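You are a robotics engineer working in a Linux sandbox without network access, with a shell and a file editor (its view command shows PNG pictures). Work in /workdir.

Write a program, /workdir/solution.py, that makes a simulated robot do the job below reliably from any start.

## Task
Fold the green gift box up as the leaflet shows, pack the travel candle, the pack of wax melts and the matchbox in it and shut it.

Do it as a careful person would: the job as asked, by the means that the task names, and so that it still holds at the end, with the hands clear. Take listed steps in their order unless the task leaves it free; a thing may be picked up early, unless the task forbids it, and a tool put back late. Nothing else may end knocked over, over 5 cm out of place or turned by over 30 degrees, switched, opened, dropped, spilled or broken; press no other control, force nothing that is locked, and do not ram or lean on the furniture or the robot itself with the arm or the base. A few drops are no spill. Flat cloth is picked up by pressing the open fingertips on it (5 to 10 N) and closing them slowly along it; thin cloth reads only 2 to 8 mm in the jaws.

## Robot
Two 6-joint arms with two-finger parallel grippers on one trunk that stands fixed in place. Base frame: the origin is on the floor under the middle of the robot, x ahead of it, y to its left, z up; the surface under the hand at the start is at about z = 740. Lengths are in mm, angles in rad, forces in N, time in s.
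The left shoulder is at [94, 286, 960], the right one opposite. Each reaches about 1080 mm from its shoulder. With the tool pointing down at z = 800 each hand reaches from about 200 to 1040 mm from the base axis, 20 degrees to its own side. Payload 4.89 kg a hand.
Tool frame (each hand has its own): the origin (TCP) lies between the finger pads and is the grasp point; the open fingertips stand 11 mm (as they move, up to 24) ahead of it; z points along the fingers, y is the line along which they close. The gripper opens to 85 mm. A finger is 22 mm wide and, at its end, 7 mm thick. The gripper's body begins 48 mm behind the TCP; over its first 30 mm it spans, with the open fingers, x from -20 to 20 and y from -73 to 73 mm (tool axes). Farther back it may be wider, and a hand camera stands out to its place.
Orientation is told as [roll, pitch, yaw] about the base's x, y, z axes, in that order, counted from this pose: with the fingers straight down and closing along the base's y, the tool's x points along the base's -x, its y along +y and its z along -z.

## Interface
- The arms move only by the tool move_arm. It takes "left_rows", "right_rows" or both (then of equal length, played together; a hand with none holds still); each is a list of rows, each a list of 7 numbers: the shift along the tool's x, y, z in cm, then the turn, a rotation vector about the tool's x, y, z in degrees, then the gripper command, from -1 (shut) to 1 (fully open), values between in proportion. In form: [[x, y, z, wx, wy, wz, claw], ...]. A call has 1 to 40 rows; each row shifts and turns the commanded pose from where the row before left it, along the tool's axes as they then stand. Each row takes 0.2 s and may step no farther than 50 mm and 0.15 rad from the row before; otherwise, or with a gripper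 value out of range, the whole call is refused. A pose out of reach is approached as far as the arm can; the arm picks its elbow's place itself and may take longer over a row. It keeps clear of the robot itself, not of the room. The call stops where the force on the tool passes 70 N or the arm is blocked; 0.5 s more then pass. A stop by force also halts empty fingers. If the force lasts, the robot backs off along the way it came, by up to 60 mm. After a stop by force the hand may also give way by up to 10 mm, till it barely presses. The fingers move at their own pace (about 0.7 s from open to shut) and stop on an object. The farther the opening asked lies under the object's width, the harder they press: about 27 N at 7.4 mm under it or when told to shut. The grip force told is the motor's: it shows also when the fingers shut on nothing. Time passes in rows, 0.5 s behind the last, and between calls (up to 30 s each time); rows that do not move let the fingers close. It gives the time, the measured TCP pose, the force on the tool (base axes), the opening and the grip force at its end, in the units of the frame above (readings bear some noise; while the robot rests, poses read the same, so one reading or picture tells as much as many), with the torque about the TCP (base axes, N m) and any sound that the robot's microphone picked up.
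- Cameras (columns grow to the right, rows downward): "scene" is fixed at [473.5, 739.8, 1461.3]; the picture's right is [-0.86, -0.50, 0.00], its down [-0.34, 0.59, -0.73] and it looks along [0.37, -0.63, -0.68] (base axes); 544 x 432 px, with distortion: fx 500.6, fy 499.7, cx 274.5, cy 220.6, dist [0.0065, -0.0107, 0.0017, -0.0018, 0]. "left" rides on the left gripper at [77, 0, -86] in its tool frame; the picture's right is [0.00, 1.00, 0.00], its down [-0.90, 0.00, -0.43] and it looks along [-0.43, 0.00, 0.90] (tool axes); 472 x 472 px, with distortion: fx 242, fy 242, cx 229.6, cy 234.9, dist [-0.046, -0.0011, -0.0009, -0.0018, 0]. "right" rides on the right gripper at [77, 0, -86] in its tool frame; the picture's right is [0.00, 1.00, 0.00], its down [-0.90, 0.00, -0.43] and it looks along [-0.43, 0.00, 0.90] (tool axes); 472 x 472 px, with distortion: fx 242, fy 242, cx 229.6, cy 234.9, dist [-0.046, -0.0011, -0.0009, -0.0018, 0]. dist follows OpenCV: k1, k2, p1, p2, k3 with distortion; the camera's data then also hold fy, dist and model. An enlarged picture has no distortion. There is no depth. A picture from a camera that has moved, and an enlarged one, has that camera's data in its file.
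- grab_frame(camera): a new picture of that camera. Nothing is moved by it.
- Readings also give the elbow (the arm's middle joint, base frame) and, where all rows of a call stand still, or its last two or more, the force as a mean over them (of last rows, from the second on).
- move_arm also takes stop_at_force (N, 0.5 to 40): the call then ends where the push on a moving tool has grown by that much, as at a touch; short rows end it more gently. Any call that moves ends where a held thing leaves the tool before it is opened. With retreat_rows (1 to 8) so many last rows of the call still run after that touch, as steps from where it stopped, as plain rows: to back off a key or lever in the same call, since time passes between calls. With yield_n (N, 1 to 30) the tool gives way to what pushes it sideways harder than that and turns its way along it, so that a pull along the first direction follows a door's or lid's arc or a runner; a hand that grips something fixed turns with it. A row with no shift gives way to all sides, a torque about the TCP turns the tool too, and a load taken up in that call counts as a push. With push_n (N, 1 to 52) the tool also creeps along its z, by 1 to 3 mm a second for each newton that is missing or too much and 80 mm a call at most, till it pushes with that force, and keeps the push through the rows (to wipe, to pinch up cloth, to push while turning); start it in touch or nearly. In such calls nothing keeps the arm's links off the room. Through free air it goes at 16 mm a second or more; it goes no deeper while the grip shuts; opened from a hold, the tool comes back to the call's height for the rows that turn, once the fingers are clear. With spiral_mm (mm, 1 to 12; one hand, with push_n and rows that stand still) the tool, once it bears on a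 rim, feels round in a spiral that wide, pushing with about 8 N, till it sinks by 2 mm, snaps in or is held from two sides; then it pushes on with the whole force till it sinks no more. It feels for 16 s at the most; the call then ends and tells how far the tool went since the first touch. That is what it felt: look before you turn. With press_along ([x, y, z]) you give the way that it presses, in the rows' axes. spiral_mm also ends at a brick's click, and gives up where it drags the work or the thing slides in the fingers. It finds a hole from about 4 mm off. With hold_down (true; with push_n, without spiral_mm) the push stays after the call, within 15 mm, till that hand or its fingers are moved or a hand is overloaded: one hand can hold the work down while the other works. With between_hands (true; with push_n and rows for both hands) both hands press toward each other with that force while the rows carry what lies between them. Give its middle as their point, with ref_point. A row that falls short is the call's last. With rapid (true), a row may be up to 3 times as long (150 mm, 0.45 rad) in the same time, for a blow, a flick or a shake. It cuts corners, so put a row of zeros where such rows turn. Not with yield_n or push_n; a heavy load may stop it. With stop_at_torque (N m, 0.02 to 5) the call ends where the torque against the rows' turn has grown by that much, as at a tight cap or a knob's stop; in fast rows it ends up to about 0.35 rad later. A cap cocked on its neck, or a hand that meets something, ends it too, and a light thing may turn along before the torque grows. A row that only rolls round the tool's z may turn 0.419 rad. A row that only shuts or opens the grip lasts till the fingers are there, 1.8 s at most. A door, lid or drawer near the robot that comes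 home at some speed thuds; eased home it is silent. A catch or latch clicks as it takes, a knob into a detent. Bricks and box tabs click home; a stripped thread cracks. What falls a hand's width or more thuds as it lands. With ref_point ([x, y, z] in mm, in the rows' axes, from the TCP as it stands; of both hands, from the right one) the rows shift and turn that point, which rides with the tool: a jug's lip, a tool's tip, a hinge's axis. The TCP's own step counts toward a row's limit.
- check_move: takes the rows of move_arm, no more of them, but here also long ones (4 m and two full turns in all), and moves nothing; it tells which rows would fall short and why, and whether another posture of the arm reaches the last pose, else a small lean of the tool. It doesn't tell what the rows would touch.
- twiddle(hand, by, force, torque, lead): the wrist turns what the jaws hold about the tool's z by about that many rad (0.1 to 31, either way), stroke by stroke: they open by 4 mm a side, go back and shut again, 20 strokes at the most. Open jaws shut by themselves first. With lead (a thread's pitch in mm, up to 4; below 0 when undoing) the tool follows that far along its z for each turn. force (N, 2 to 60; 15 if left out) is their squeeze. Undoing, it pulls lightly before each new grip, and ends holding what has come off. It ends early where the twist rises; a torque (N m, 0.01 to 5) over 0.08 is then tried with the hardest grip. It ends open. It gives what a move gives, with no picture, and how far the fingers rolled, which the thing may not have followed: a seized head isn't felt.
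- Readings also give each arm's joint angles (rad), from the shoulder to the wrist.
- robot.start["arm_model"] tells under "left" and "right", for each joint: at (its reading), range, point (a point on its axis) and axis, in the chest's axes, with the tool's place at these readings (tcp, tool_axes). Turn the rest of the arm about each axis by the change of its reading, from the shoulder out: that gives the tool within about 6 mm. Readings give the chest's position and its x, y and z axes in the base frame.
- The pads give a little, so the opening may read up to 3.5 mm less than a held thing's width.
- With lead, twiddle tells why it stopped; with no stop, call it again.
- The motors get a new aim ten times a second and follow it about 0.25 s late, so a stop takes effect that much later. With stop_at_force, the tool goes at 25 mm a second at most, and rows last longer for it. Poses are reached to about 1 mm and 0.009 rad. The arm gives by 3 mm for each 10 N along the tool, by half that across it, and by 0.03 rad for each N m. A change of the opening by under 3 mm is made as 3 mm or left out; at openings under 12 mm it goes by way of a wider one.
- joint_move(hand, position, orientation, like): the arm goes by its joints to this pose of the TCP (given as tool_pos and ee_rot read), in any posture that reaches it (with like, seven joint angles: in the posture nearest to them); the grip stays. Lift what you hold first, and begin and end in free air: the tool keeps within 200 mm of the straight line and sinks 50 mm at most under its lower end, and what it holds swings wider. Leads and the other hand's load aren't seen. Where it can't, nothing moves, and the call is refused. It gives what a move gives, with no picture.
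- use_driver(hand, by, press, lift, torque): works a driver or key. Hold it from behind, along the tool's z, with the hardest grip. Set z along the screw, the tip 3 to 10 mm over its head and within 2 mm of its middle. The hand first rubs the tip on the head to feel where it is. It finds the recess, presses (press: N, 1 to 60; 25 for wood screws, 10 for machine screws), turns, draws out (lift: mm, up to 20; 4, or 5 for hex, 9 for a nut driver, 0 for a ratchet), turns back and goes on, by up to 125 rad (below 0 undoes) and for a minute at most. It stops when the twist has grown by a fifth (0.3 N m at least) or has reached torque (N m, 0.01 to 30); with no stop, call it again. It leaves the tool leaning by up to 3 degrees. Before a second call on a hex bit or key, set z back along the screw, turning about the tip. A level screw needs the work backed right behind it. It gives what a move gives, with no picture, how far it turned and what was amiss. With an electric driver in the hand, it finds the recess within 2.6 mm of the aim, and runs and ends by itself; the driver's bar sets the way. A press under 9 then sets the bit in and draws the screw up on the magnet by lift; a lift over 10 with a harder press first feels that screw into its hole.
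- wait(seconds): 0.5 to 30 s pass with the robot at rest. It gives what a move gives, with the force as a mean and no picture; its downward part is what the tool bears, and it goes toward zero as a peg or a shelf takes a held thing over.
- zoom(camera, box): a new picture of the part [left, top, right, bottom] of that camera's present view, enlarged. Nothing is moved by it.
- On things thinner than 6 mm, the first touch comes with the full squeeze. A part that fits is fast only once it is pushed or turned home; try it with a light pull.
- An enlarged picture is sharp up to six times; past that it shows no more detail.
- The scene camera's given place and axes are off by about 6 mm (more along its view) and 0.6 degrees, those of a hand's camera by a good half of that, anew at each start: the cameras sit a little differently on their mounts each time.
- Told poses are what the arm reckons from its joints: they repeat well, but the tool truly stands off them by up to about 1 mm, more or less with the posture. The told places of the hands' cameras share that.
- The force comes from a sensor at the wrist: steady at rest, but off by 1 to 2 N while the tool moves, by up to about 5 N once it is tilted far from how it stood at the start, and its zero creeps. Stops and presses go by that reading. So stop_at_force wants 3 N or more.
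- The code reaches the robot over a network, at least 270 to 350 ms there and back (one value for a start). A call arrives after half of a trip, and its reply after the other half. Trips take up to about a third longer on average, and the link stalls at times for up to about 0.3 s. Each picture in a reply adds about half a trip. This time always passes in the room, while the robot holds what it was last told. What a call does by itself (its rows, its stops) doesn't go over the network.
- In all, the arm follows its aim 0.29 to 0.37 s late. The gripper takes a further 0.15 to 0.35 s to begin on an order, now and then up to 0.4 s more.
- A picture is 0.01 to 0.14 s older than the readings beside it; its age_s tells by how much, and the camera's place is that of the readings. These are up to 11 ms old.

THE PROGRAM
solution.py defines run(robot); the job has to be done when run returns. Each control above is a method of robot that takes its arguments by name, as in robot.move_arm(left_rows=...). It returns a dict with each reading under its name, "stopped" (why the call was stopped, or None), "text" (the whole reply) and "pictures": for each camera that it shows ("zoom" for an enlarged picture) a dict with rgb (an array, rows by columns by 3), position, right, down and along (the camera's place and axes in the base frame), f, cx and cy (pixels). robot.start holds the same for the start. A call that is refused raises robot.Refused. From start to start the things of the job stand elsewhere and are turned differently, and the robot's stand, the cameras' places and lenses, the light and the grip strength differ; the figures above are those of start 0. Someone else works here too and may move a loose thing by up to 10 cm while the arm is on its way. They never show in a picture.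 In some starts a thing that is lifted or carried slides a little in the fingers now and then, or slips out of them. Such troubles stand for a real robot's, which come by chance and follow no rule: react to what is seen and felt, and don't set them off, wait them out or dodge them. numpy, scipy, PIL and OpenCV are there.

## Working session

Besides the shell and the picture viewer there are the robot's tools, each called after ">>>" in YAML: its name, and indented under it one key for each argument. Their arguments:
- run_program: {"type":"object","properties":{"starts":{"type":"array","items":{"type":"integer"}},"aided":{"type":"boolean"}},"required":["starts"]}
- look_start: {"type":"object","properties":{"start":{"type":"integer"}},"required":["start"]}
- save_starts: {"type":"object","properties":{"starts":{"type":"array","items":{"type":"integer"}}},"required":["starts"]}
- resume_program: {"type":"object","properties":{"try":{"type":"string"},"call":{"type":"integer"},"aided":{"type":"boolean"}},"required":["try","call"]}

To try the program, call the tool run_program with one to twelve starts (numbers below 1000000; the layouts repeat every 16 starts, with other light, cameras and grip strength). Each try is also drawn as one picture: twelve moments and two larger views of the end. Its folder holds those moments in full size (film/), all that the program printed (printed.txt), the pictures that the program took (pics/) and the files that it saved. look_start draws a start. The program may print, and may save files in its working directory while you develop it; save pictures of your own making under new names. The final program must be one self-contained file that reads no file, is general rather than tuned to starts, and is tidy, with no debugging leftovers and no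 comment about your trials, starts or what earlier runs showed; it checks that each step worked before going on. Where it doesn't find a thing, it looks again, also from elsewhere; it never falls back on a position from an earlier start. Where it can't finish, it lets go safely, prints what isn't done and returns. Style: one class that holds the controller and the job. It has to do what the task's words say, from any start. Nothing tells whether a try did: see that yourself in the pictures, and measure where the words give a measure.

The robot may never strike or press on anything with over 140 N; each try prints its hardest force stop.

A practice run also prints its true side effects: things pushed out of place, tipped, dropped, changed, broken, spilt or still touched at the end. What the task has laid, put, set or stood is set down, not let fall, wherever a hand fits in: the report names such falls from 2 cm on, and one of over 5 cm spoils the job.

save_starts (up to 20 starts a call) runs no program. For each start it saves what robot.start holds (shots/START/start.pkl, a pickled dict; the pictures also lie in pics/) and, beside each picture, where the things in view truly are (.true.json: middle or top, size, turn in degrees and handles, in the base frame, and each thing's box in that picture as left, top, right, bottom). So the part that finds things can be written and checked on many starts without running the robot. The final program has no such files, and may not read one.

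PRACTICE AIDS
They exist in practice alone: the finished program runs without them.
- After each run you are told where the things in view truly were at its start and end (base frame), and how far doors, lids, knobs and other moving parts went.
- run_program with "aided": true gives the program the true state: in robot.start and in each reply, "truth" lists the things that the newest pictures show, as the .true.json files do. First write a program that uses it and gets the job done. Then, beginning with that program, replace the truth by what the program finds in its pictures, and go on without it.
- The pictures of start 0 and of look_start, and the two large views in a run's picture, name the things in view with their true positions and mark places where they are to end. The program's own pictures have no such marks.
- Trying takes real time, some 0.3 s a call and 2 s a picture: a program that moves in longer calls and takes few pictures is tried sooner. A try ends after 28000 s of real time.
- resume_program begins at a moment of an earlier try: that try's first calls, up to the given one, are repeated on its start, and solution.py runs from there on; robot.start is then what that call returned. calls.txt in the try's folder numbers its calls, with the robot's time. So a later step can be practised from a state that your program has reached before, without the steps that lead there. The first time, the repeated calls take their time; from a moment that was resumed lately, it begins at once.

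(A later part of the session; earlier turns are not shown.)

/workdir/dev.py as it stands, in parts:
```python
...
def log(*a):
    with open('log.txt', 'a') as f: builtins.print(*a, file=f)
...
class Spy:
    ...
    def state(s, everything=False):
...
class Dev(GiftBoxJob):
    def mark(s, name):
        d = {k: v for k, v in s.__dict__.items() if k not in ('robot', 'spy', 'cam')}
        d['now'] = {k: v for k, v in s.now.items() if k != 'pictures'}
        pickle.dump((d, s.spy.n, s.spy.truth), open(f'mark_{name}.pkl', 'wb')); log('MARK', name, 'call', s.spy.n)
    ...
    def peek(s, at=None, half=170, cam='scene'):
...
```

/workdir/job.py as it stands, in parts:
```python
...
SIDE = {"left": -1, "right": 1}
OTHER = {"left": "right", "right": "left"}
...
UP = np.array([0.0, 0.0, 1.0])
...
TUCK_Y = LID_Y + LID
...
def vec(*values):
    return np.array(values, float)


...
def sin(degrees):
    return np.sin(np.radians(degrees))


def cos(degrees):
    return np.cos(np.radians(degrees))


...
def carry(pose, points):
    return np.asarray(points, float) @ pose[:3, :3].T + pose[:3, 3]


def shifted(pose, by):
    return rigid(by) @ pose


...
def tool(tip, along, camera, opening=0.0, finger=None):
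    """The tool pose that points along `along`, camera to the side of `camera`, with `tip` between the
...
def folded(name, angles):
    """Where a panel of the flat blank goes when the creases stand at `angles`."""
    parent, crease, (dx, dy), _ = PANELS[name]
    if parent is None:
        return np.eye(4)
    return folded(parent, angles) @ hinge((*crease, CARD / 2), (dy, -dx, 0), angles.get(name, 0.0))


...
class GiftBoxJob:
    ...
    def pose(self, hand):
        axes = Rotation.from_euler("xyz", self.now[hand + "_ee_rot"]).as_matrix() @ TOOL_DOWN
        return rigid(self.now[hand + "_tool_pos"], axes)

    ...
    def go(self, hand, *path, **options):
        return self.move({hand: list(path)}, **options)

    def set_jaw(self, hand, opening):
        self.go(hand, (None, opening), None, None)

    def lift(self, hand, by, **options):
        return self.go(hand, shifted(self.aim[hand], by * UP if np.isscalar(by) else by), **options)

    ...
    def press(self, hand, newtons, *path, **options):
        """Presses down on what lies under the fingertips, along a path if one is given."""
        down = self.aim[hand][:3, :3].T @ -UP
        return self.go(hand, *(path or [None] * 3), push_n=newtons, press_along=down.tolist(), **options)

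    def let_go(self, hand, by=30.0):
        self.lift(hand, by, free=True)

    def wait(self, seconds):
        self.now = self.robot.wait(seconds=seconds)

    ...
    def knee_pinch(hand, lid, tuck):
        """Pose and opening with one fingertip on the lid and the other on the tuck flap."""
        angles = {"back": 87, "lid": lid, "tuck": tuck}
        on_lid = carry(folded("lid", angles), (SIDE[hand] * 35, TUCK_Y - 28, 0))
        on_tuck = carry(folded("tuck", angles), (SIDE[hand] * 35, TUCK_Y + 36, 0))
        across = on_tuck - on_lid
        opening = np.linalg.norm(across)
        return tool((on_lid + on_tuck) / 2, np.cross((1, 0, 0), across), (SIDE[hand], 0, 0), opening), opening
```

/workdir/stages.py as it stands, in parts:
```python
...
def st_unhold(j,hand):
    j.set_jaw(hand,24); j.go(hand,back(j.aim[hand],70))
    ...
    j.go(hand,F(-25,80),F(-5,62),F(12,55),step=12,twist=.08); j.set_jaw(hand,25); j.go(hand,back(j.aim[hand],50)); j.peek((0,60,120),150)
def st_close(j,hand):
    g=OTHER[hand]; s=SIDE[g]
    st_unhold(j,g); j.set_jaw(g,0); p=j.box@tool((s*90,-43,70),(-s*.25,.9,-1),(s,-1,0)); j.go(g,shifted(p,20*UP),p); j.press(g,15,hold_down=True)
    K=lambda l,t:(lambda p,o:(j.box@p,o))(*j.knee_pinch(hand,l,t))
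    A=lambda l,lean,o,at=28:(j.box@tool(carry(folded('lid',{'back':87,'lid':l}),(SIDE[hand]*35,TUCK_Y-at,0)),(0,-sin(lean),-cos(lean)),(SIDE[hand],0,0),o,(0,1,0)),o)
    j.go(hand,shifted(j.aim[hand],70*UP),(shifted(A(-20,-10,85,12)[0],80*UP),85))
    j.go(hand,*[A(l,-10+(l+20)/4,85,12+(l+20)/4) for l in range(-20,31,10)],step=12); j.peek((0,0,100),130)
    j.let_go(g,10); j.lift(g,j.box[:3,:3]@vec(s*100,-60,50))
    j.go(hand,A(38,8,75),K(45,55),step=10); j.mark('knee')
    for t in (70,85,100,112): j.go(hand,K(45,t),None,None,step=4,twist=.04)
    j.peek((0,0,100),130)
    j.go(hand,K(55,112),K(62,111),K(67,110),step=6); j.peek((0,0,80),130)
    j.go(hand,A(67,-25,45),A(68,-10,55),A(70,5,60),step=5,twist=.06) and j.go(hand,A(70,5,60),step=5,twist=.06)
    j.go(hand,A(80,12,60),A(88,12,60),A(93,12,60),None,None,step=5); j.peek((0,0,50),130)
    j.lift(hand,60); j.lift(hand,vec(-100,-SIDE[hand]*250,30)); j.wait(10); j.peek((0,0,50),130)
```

```bash
cd /workdir && ./lg 100 150 | grep -v "peek<\|wait<st_ears $\|run [LR] $\|^left_\|^right_\|travel<\|o=39.5 \|o=36.1 \|o=56.2 " ; ./sheet 9
```

```text
[148] set_jaw<st_pack R 
[149] st_pack<run R melts@681,167,751,171,0
[159] set_jaw<st_pack R matchbox@667,109,750,180,0 candle@688,57,755,-39,0
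   state B=86 F=87 LID=-1 Rbe=90 Rfe=90 Ri=84 Ro=90 Rt=95 Rw=13
MARK packed call 163
[166] set_jaw<st_hold L o=6.8 
[168] st_wing<run R F=[-1.7 -4.4  1.9] Rw=140
[169] wait<st_wing 
[170] st_wing<run R F=[-1.3 -3.8 -0.3] Rw=83
[171] st_wing<run R F=[-0.8 -4.  -0.2] B=90
[174] set_jaw<st_hold R o=6.5 
[175] set_jaw<st_unhold L 
[178] st_wing<run L F=[-1.7  3.8  1. ] Lw=143
[179] wait<st_wing 
[180] st_wing<run L Lw=84
   state B=91 F=87 LID=-1 Lt=86 Lw=84 Rbe=90 Rfe=90 Ri=85 Ro=90 Rt=95 Rw=83
MARK wings call 182
[185] set_jaw<st_tuck L LID=-5
[186] st_tuck<run L o=4.9 B=88 TUCK=23
[187] st_tuck<run L F=[-2.8  2.9  3.2] B=85 LID=-9 TUCK=53
[188] st_tuck<run L F=[-3.4  1.2  4. ] LID=-16 TUCK=76
[189] st_tuck<run L F=[-1.2  1.3  8.1] LID=-25 TUCK=90
   state B=85 F=87 LID=-25 Lw=84 Rbe=89 Rfe=90 Ri=85 Ro=90 Rt=95 Rw=83 TUCK=90
[191] wait<st_tuck 
[192] st_tuck<run L STOP in row 10 (left hand): the held thing left the tool; the comma B=90 LID=6 TUCK=56
[193] set_jaw<st_tuck L LID=2
[194] st_tuck<run L TUCK=53
   state B=90 F=87 Lw=84 Rbe=90 Rfe=90 Ri=85 Ro=90 Rt=95 Rw=83 TUCK=53
MARK tuck call 195
[196] set_jaw<st_unhold R 
[197] st_unhold<st_close R 
[198] set_jaw<st_close R 
[200] press<st_close R F=[-1.  -2.1  6.5] box@673,112,741,-91,0 melts@681,169,751,170,0
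[201] st_close<run L candle@687,59,755,-40,0
[202] st_close<run L F=[3.  1.6 3.2] LID=21 matchbox@667,111,750,180,0
   state F=87 LID=21 Lt=86 Lw=84 Rbe=90 Rfe=90 Ri=85 Ro=90 Rt=94 Rw=83 TUCK=53
[204] lift<let_go R 
[205] lift<st_close R box@671,112,741,-90,0 matchbox@666,110,751,-180,0 melts@679,169,751,171,0
[206] st_close<run L F=[ 6.   0.8 16.1] o=67.3 LID=4 TUCK=59 box@642,109,741,-86,0 matchbox@640,108,750,-176,0 melts@636,165,751,177,0 candle@663,58,7
    left off by [3.5 0.2 8.6] 2.2deg
MARK knee call 206
[207] st_close<run L F=[ 5.5  0.7 14.2] o=61.9 TUCK=72 box@638,109,741,-86,0 matchbox@637,108,750,-176,0 melts@634,165,751,176,0 candle@660,58,755,-34
    left off by [2.4 0.  6.7] 1.8deg
[208] st_close<run L F=[3.6 0.5 9.2] o=55.1 LID=-1 TUCK=87 box@631,108,741,-87,0 matchbox@633,108,750,-176,0 melts@630,165,751,176,0 candle@656,57,755
    left off by [ 1.3 -0.2  4.1] 0.9deg
[209] st_close<run L F=[ 0.4 -1.3  5.9] o=55.1 LID=2 TUCK=95
[210] st_close<run L o=55.1 LID=4 TUCK=101
   state B=91 F=87 LID=4 Lbe=90 Lfe=90 Li=94 Lo=90 Lt=86 Lw=84 Rw=83 TUCK=101
[212] st_close<run L F=[-2.8  2.5  7.8] o=55.9 !heard: click, click B=89 F=89 LID=54 Li=91 Lt=89 Lw=88 Rw=88 TUCK=93 box@633,110,754,-88,14 matchbox@6
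   state B=89 F=89 LID=54 Lbe=90 Lfe=90 Li=91 Lo=90 Lt=89 Lw=88 Rw=88 TUCK=93
[214] st_close<run L F=[ 4.   3.1 20. ] o=79.4 LID=44 TUCK=56
    left off by [ 3.9  0.2 10.5] 3.1deg
[215] st_close<run L F=[ 3.4  3.7 36. ] o=83.2 B=91 F=91 LID=83 TUCK=49 box@613,109,787,-88,61 matchbox@633,109,771,-178,61 melts@628,159,778,-178,61 
    left off by [ 4.4 -0.1 16.2] 1.6deg
   state B=91 F=91 LID=83 Lbe=90 Lfe=90 Li=91 Lo=90 Lt=88 Lw=89 Rw=89 TUCK=49
[217] lift<st_close L STOP in row 2 (left hand): the held thing left the tool; the comman LID=39 box@563,108,777,-90,43 matchbox@587,108,767,-180,43 m
[218] lift<st_close L !heard: thud, thud, thud box@386,95,77,-32,118 matchbox@368,176,10,45,180 melts@419,195,11,-46,180 candle@391,148,25,-159,25
[219] wait<st_close 
```

View /tmp/a.png

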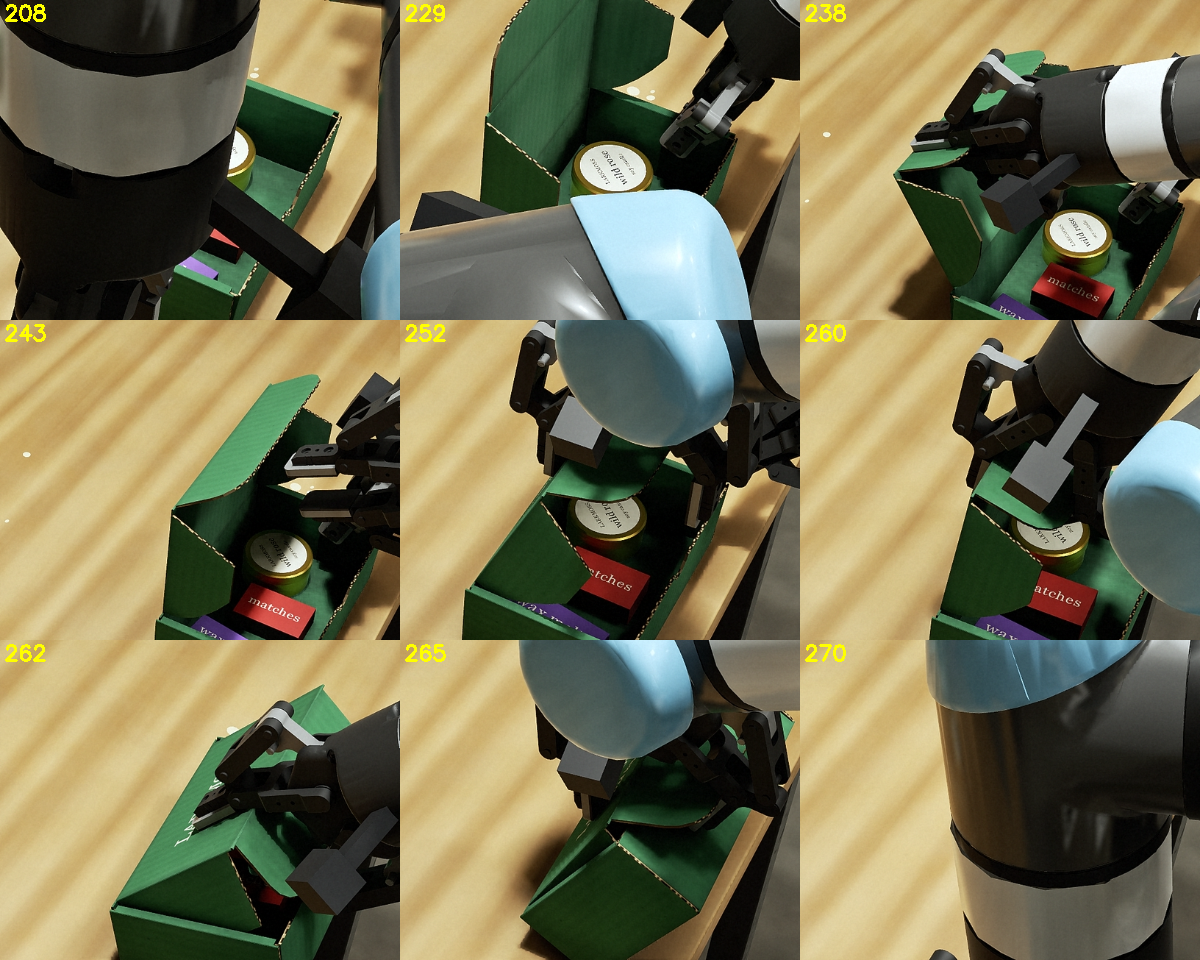

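```bash
cd /workdir
python3 - <<'EOF'
s=open('stages.py').read()
a=s.index("def st_close")
s=s[:a]+'''def st_close(j,hand):
    g=OTHER[hand]; s=SIDE[g]
    st_unhold(j,g); j.set_jaw(g,0); p=j.box@tool((s*(91.45+6*cos(25)),-12,61.7-6*sin(25)),(-s*sin(25),0,-cos(25)),(s,0,0))
    j.go(g,shifted(p,45*UP),shifted(p,5*UP)); j.go(g,shifted(p,-5*UP),stop_at_force=4,step=2); j.press(g,18,hold_down=True); log('rim',j.pose(g)[:3,3]-p[:3,3])
    K=lambda l,t:(lambda p,o:(j.box@p,o))(*j.knee_pinch(hand,l,t))
    A=lambda l,lean,o,at=28:(j.box@tool(carry(folded('lid',{'back':90,'lid':l}),(SIDE[hand]*35,TUCK_Y-at,0)),(0,-sin(lean),-cos(lean)),(SIDE[hand],0,0),o,(0,1,0)),o)
    j.go(hand,shifted(j.aim[hand],70*UP),(shifted(A(-15,0,85,15)[0],80*UP),85))
    j.go(hand,*[A(l,max(0,l/2),85,15+max(0,l)/3) for l in range(-15,36,10)],K(45,53),step=12); j.peek((0,0,100),130); j.mark('knee')
    for t in (68,83,98,112): j.go(hand,K(45,t),None,None,step=4,twist=.04); log('  ',t,j.spy.state(True))
    j.peek((0,0,100),130)
    j.go(hand,K(55,112),K(60,111),K(64,110),step=6); j.peek((0,0,80),130)
    j.go(hand,A(64,-22,45),A(65,-10,55),A(67,5,60),step=5,twist=.06) and j.go(hand,A(67,5,60),step=5,twist=.06)
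    j.go(hand,A(78,12,60),A(85,12,60),A(90,12,60),None,None,step=5); j.peek((0,0,50),130)
    j.lift(hand,60); j.let_go(g,30); j.lift(hand,vec(-100,-SIDE[hand]*250,30)); j.wait(10); j.peek((0,0,50),130)
'''
open('stages.py','w').write(s)
s=open('job.py').read()
s=s.replace('angles = {"back": 87, "lid": lid, "tuck": tuck}\n        on_lid','angles = {"back": 90, "lid": lid, "tuck": tuck}\n        on_lid')
open('job.py','w').write(s)
EOF
cat > solution.py <<'EOF'
import sys; sys.path.insert(0,'/workdir')
from stages import *
def run(robot):
    j=Dev(robot,resume='026:tuck'); st_close(j,'left')
EOF
python3 fake.py
```

```text
dry run done 220 calls 49 s
```

>>> resume_program:
  try: "026_start0"
  call: 195
  aided: true

```text
start 0: the program ran to its end; ended at 641 s after 25 calls; force stops 0; side effects: none; picture: runs/027_start0/film.png
truly, at the start (base frame, mm): green gift box middle [723.0, 197.0, 741.0], turned -80.0 degrees; travel candle middle [932.0, 410.0, 753.0], turned -36.0 degrees; green gift box inside top [727.0, 198.0, 742.0], turned -80.0 degrees; pack of wax melts middle [807.0, -87.0, 749.0], turned -152.0 degrees; matchbox middle [899.0, -40.0, 748.0], turned -161.0 degrees; green gift box left front ear middle [624.0, 293.0, 741.0], turned to -0.0 degrees (shut 90.0, open 0.0); green gift box left inner wall middle [692.0, 379.0, 741.0], turned to 0.0 degrees (shut 90.0, open 0.0); green gift box left wall top middle [697.0, 348.0, 741.0], turned to 0.0 degrees (shut 90.0, open 0.0); green gift box left outer wall middle [703.0, 316.0, 741.0], turned to -0.0 degrees (shut 90.0, open 0.0); green gift box front wall middle [641.0, 183.0, 741.0], turned to 0.0 degrees (shut 90.0, open 0.0); green gift box right inner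 wall middle [754.0, 14.0, 741.0], turned to 0.0 degrees (shut 90.0, open 0.0); green gift box left back ear middle [785.0, 321.0, 741.0], turned to 0.0 degrees (shut 90.0, open 0.0); green gift box right front ear middle [661.0, 73.0, 741.0], turned to -0.0 degrees (shut 90.0, open 0.0); green gift box right wall top middle [749.0, 46.0, 741.0], turned to 0.0 degrees (shut 90.0, open 0.0); green gift box right outer wall middle [743.0, 78.0, 741.0], turned to -0.0 degrees (shut 90.0, open 0.0); green gift box back wall middle [805.0, 211.0, 741.0], turned to -0.0 degrees (shut 90.0, open 0.0)
truly, at the end (base frame, mm): green gift box middle [686.0, 106.0, 741.0], turned -97.0 degrees; travel candle middle [695.0, 53.0, 755.0], turned -46.0 degrees; green gift box inside top [690.0, 105.0, 742.0], turned -97.0 degrees; pack of wax melts middle [706.0, 160.0, 751.0], turned 164.0 degrees; green gift box right lid wing middle [674.0, 23.0, 818.0], turned to 88.0 degrees (shut 90.0, open 0.0); green gift box right wall top middle [676.0, 17.0, 801.0], turned to 94.8 degrees (shut 90.0, open 0.0); green gift box right outer wall middle [676.0, 15.0, 771.0], turned to 89.6 degrees (shut 90.0, open 0.0); green gift box right inner wall middle [676.0, 20.0, 771.0], turned to 84.5 degrees (shut 90.0, open 0.0); green gift box right front ear middle [646.0, 21.0, 770.0], turned to 89.5 degrees (shut 90.0, open 0.0); green gift box right back ear middle [705.0, 14.0, 769.0], turned to 89.5 degrees (shut 90.0, open 0.0); green gift box lid middle [699.0, 104.0, 835.0], turned to 49.3 degrees (shut 90.0, open 0.0); green gift box tuck flap middle [638.0, 111.0, 885.0], turned to 2.2 degrees (shut 90.0, open 0.0); green gift box front wall middle [633.0, 112.0, 771.0], turned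 to 89.4 degrees (shut 90.0, open 0.0); green gift box back wall middle [739.0, 99.0, 771.0], turned to 90.5 degrees (shut 90.0, open 0.0); green gift box left lid wing middle [694.0, 189.0, 818.0], turned to 88.0 degrees (shut 90.0, open 0.0); green gift box left wall top middle [697.0, 194.0, 801.0], turned to 95.7 degrees (shut 90.0, open 0.0)
truly, parts that move: green gift box left front ear turns from 90 (shut) to 0 (open) degrees: -0 at the start, -0 to 89.5 on the way, 89.5 at the end; green gift box left inner wall turns from 90 (shut) to 0 (open) degrees: 0 at the start, 0 to 95.2 on the way, 93.8 at the end; green gift box left wall top turns from 90 (shut) to 0 (open) degrees: 0 at the start, 0 to 96.8 on the way, 95.7 at the end; green gift box left outer wall turns from 90 (shut) to 0 (open) degrees: -0 at the start, -0 to 90 on the way, 89.6 at the end; green gift box front wall turns from 90 (shut) to 0 (open) degrees: 0 at the start, 0 to 89.4 on the way, 89.4 at the end; green gift box right inner wall turns from 90 (shut) to 0 (open) degrees: 0 at the start, 0 to 85.4 on the way, 84.5 at the end; green gift box left back ear turns from 90 (shut) to 0 (open) degrees: 0 at the start, 0 to 89.5 on the way, 89.5 at the end; green gift box right front ear turns from 90 (shut) to 0 (open) degrees: -0 at the start, -0 to 91.1 on the way, 89.5 at the end
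```

```bash
cd /workdir && ./lg 100 150 | grep -v "peek<\|wait<st_ears $\|run [LR] $\|^left_\|^right_\|travel<" | sed 's/[LR][bf]e=[0-9]* //g; s/[LR][iot]=[0-9]* //g'; ./sheet 5
```

```text
[196] set_jaw<st_unhold R B=90 F=87 Lw=84 Rw=83 TUCK=53 box@672,108,741,-90,0 matchbox@667,108,750,180,0 melts@680,167
[197] st_unhold<st_close R Lt=86
[198] set_jaw<st_close R 
[200] st_close<run R STOP in row 5 (right hand): the force on the tool changed by as muc 
[201] press<st_close R F=[-5.6 -2.3 17.6] 
rim [-0.1 -0.3 -1.2]
[203] st_close<run L F=[ 0.3  2.1 18.6] o=74.1 !heard: click, click F=89 LID=28 Rw=87 TUCK=54 box@670,109,741,-88,0 matchbox@664,109,750,-178,0 
    left off by [1.2 0.5 9. ] 1.9deg
   state F=89 LID=28 Lw=84 Rw=87 TUCK=54
MARK knee call 205
[206] st_close<run L F=[ 2.9  2.6 15.3] o=70.3 TUCK=66
    left off by [1.  0.8 7.5] 2.2deg
   68 F=89 LID=28 Lw=84 Rw=87 TUCK=66
[207] st_close<run L F=[ 4.4  1.9 12.7] o=66.9 TUCK=77
    left off by [1.3 0.6 6.5] 1.9deg
   83 F=89 LID=28 Lw=85 Rw=87 TUCK=77
[208] st_close<run L F=[4.5 3.1 8.9] o=62.3 TUCK=87
    left off by [1.4 0.7 4.9] 1.7deg
   98 F=89 LID=29 Lw=85 Rw=87 TUCK=87
[209] st_close<run L F=[4.6 3.5 6.4] o=58.1 TUCK=98
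    left off by [1.6 0.8 3.7] 1.6deg
   112 F=89 LID=29 Lw=85 Rw=87 TUCK=98
   state F=89 LID=29 Lw=85 Rw=87 TUCK=98
[211] st_close<run L F=[-3.4  3.1 13.5] o=58.5 LID=48 Lw=88
    left off by [-0.5  0.2  6.2] 1.6deg
   state F=89 LID=48 Lw=88 Rw=89 TUCK=96
[213] st_close<run L F=[-8.   5.  14.3] o=79.0 LID=62 TUCK=29 melts@680,168,751,171,0
    left off by [-1.2  1.1  5.7] 1.4deg
[214] st_close<run L STOP in row 4 (left hand): the held thing left the tool; the comman LID=85 TUCK=-18 box@686,105,741,-97,0 matchbox@682,106
   state F=89 LID=85 Rw=89 TUCK=-18
[216] lift<st_close L LID=55 TUCK=-2
[217] lift<let_go R Rfe=90
    right off by [-0.3 -0.5 -5.4] 0.4deg
[218] lift<st_close L LID=49 TUCK=2
[219] wait<st_close 
   state B=90 F=89 LID=49 Lw=88 Rw=88 TUCK=2
```

View /tmp/a.png

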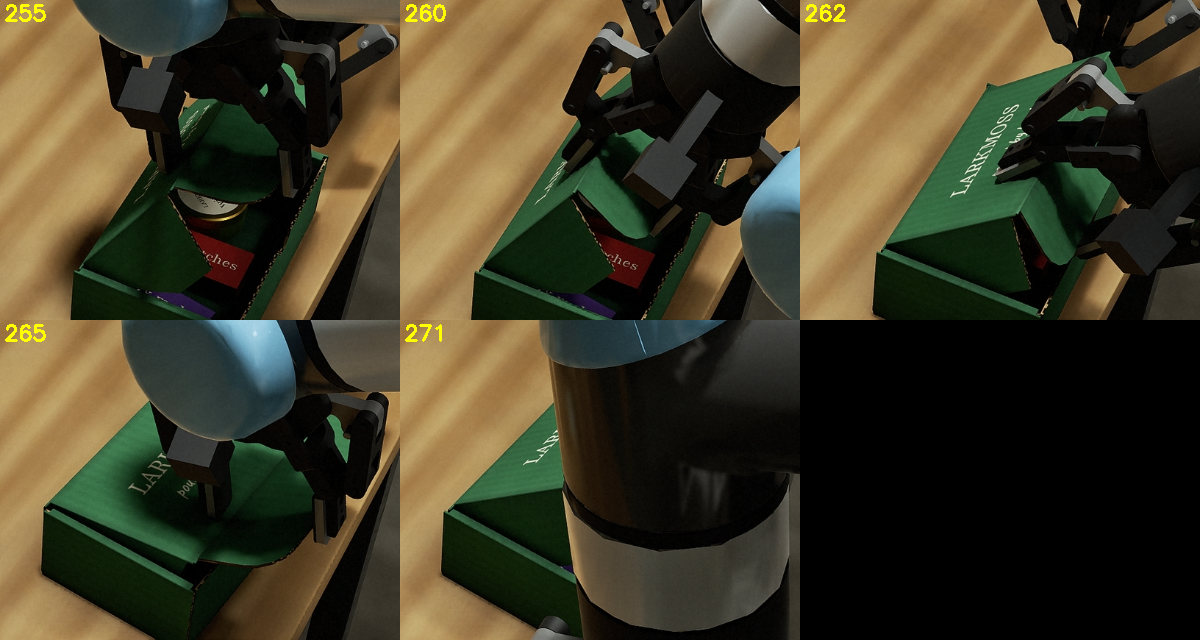

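```bash
cd /workdir; ls; wc -l *.py
```

```text
__pycache__
dev.py
fake.py
geo.py
job.py
lg
lib.py
pics
runs
sheet
shots
solution.py
stages.py
start0
   86 dev.py
   60 fake.py
   31 geo.py
  424 job.py
  106 lib.py
    4 solution.py
  107 stages.py
  818 total
```

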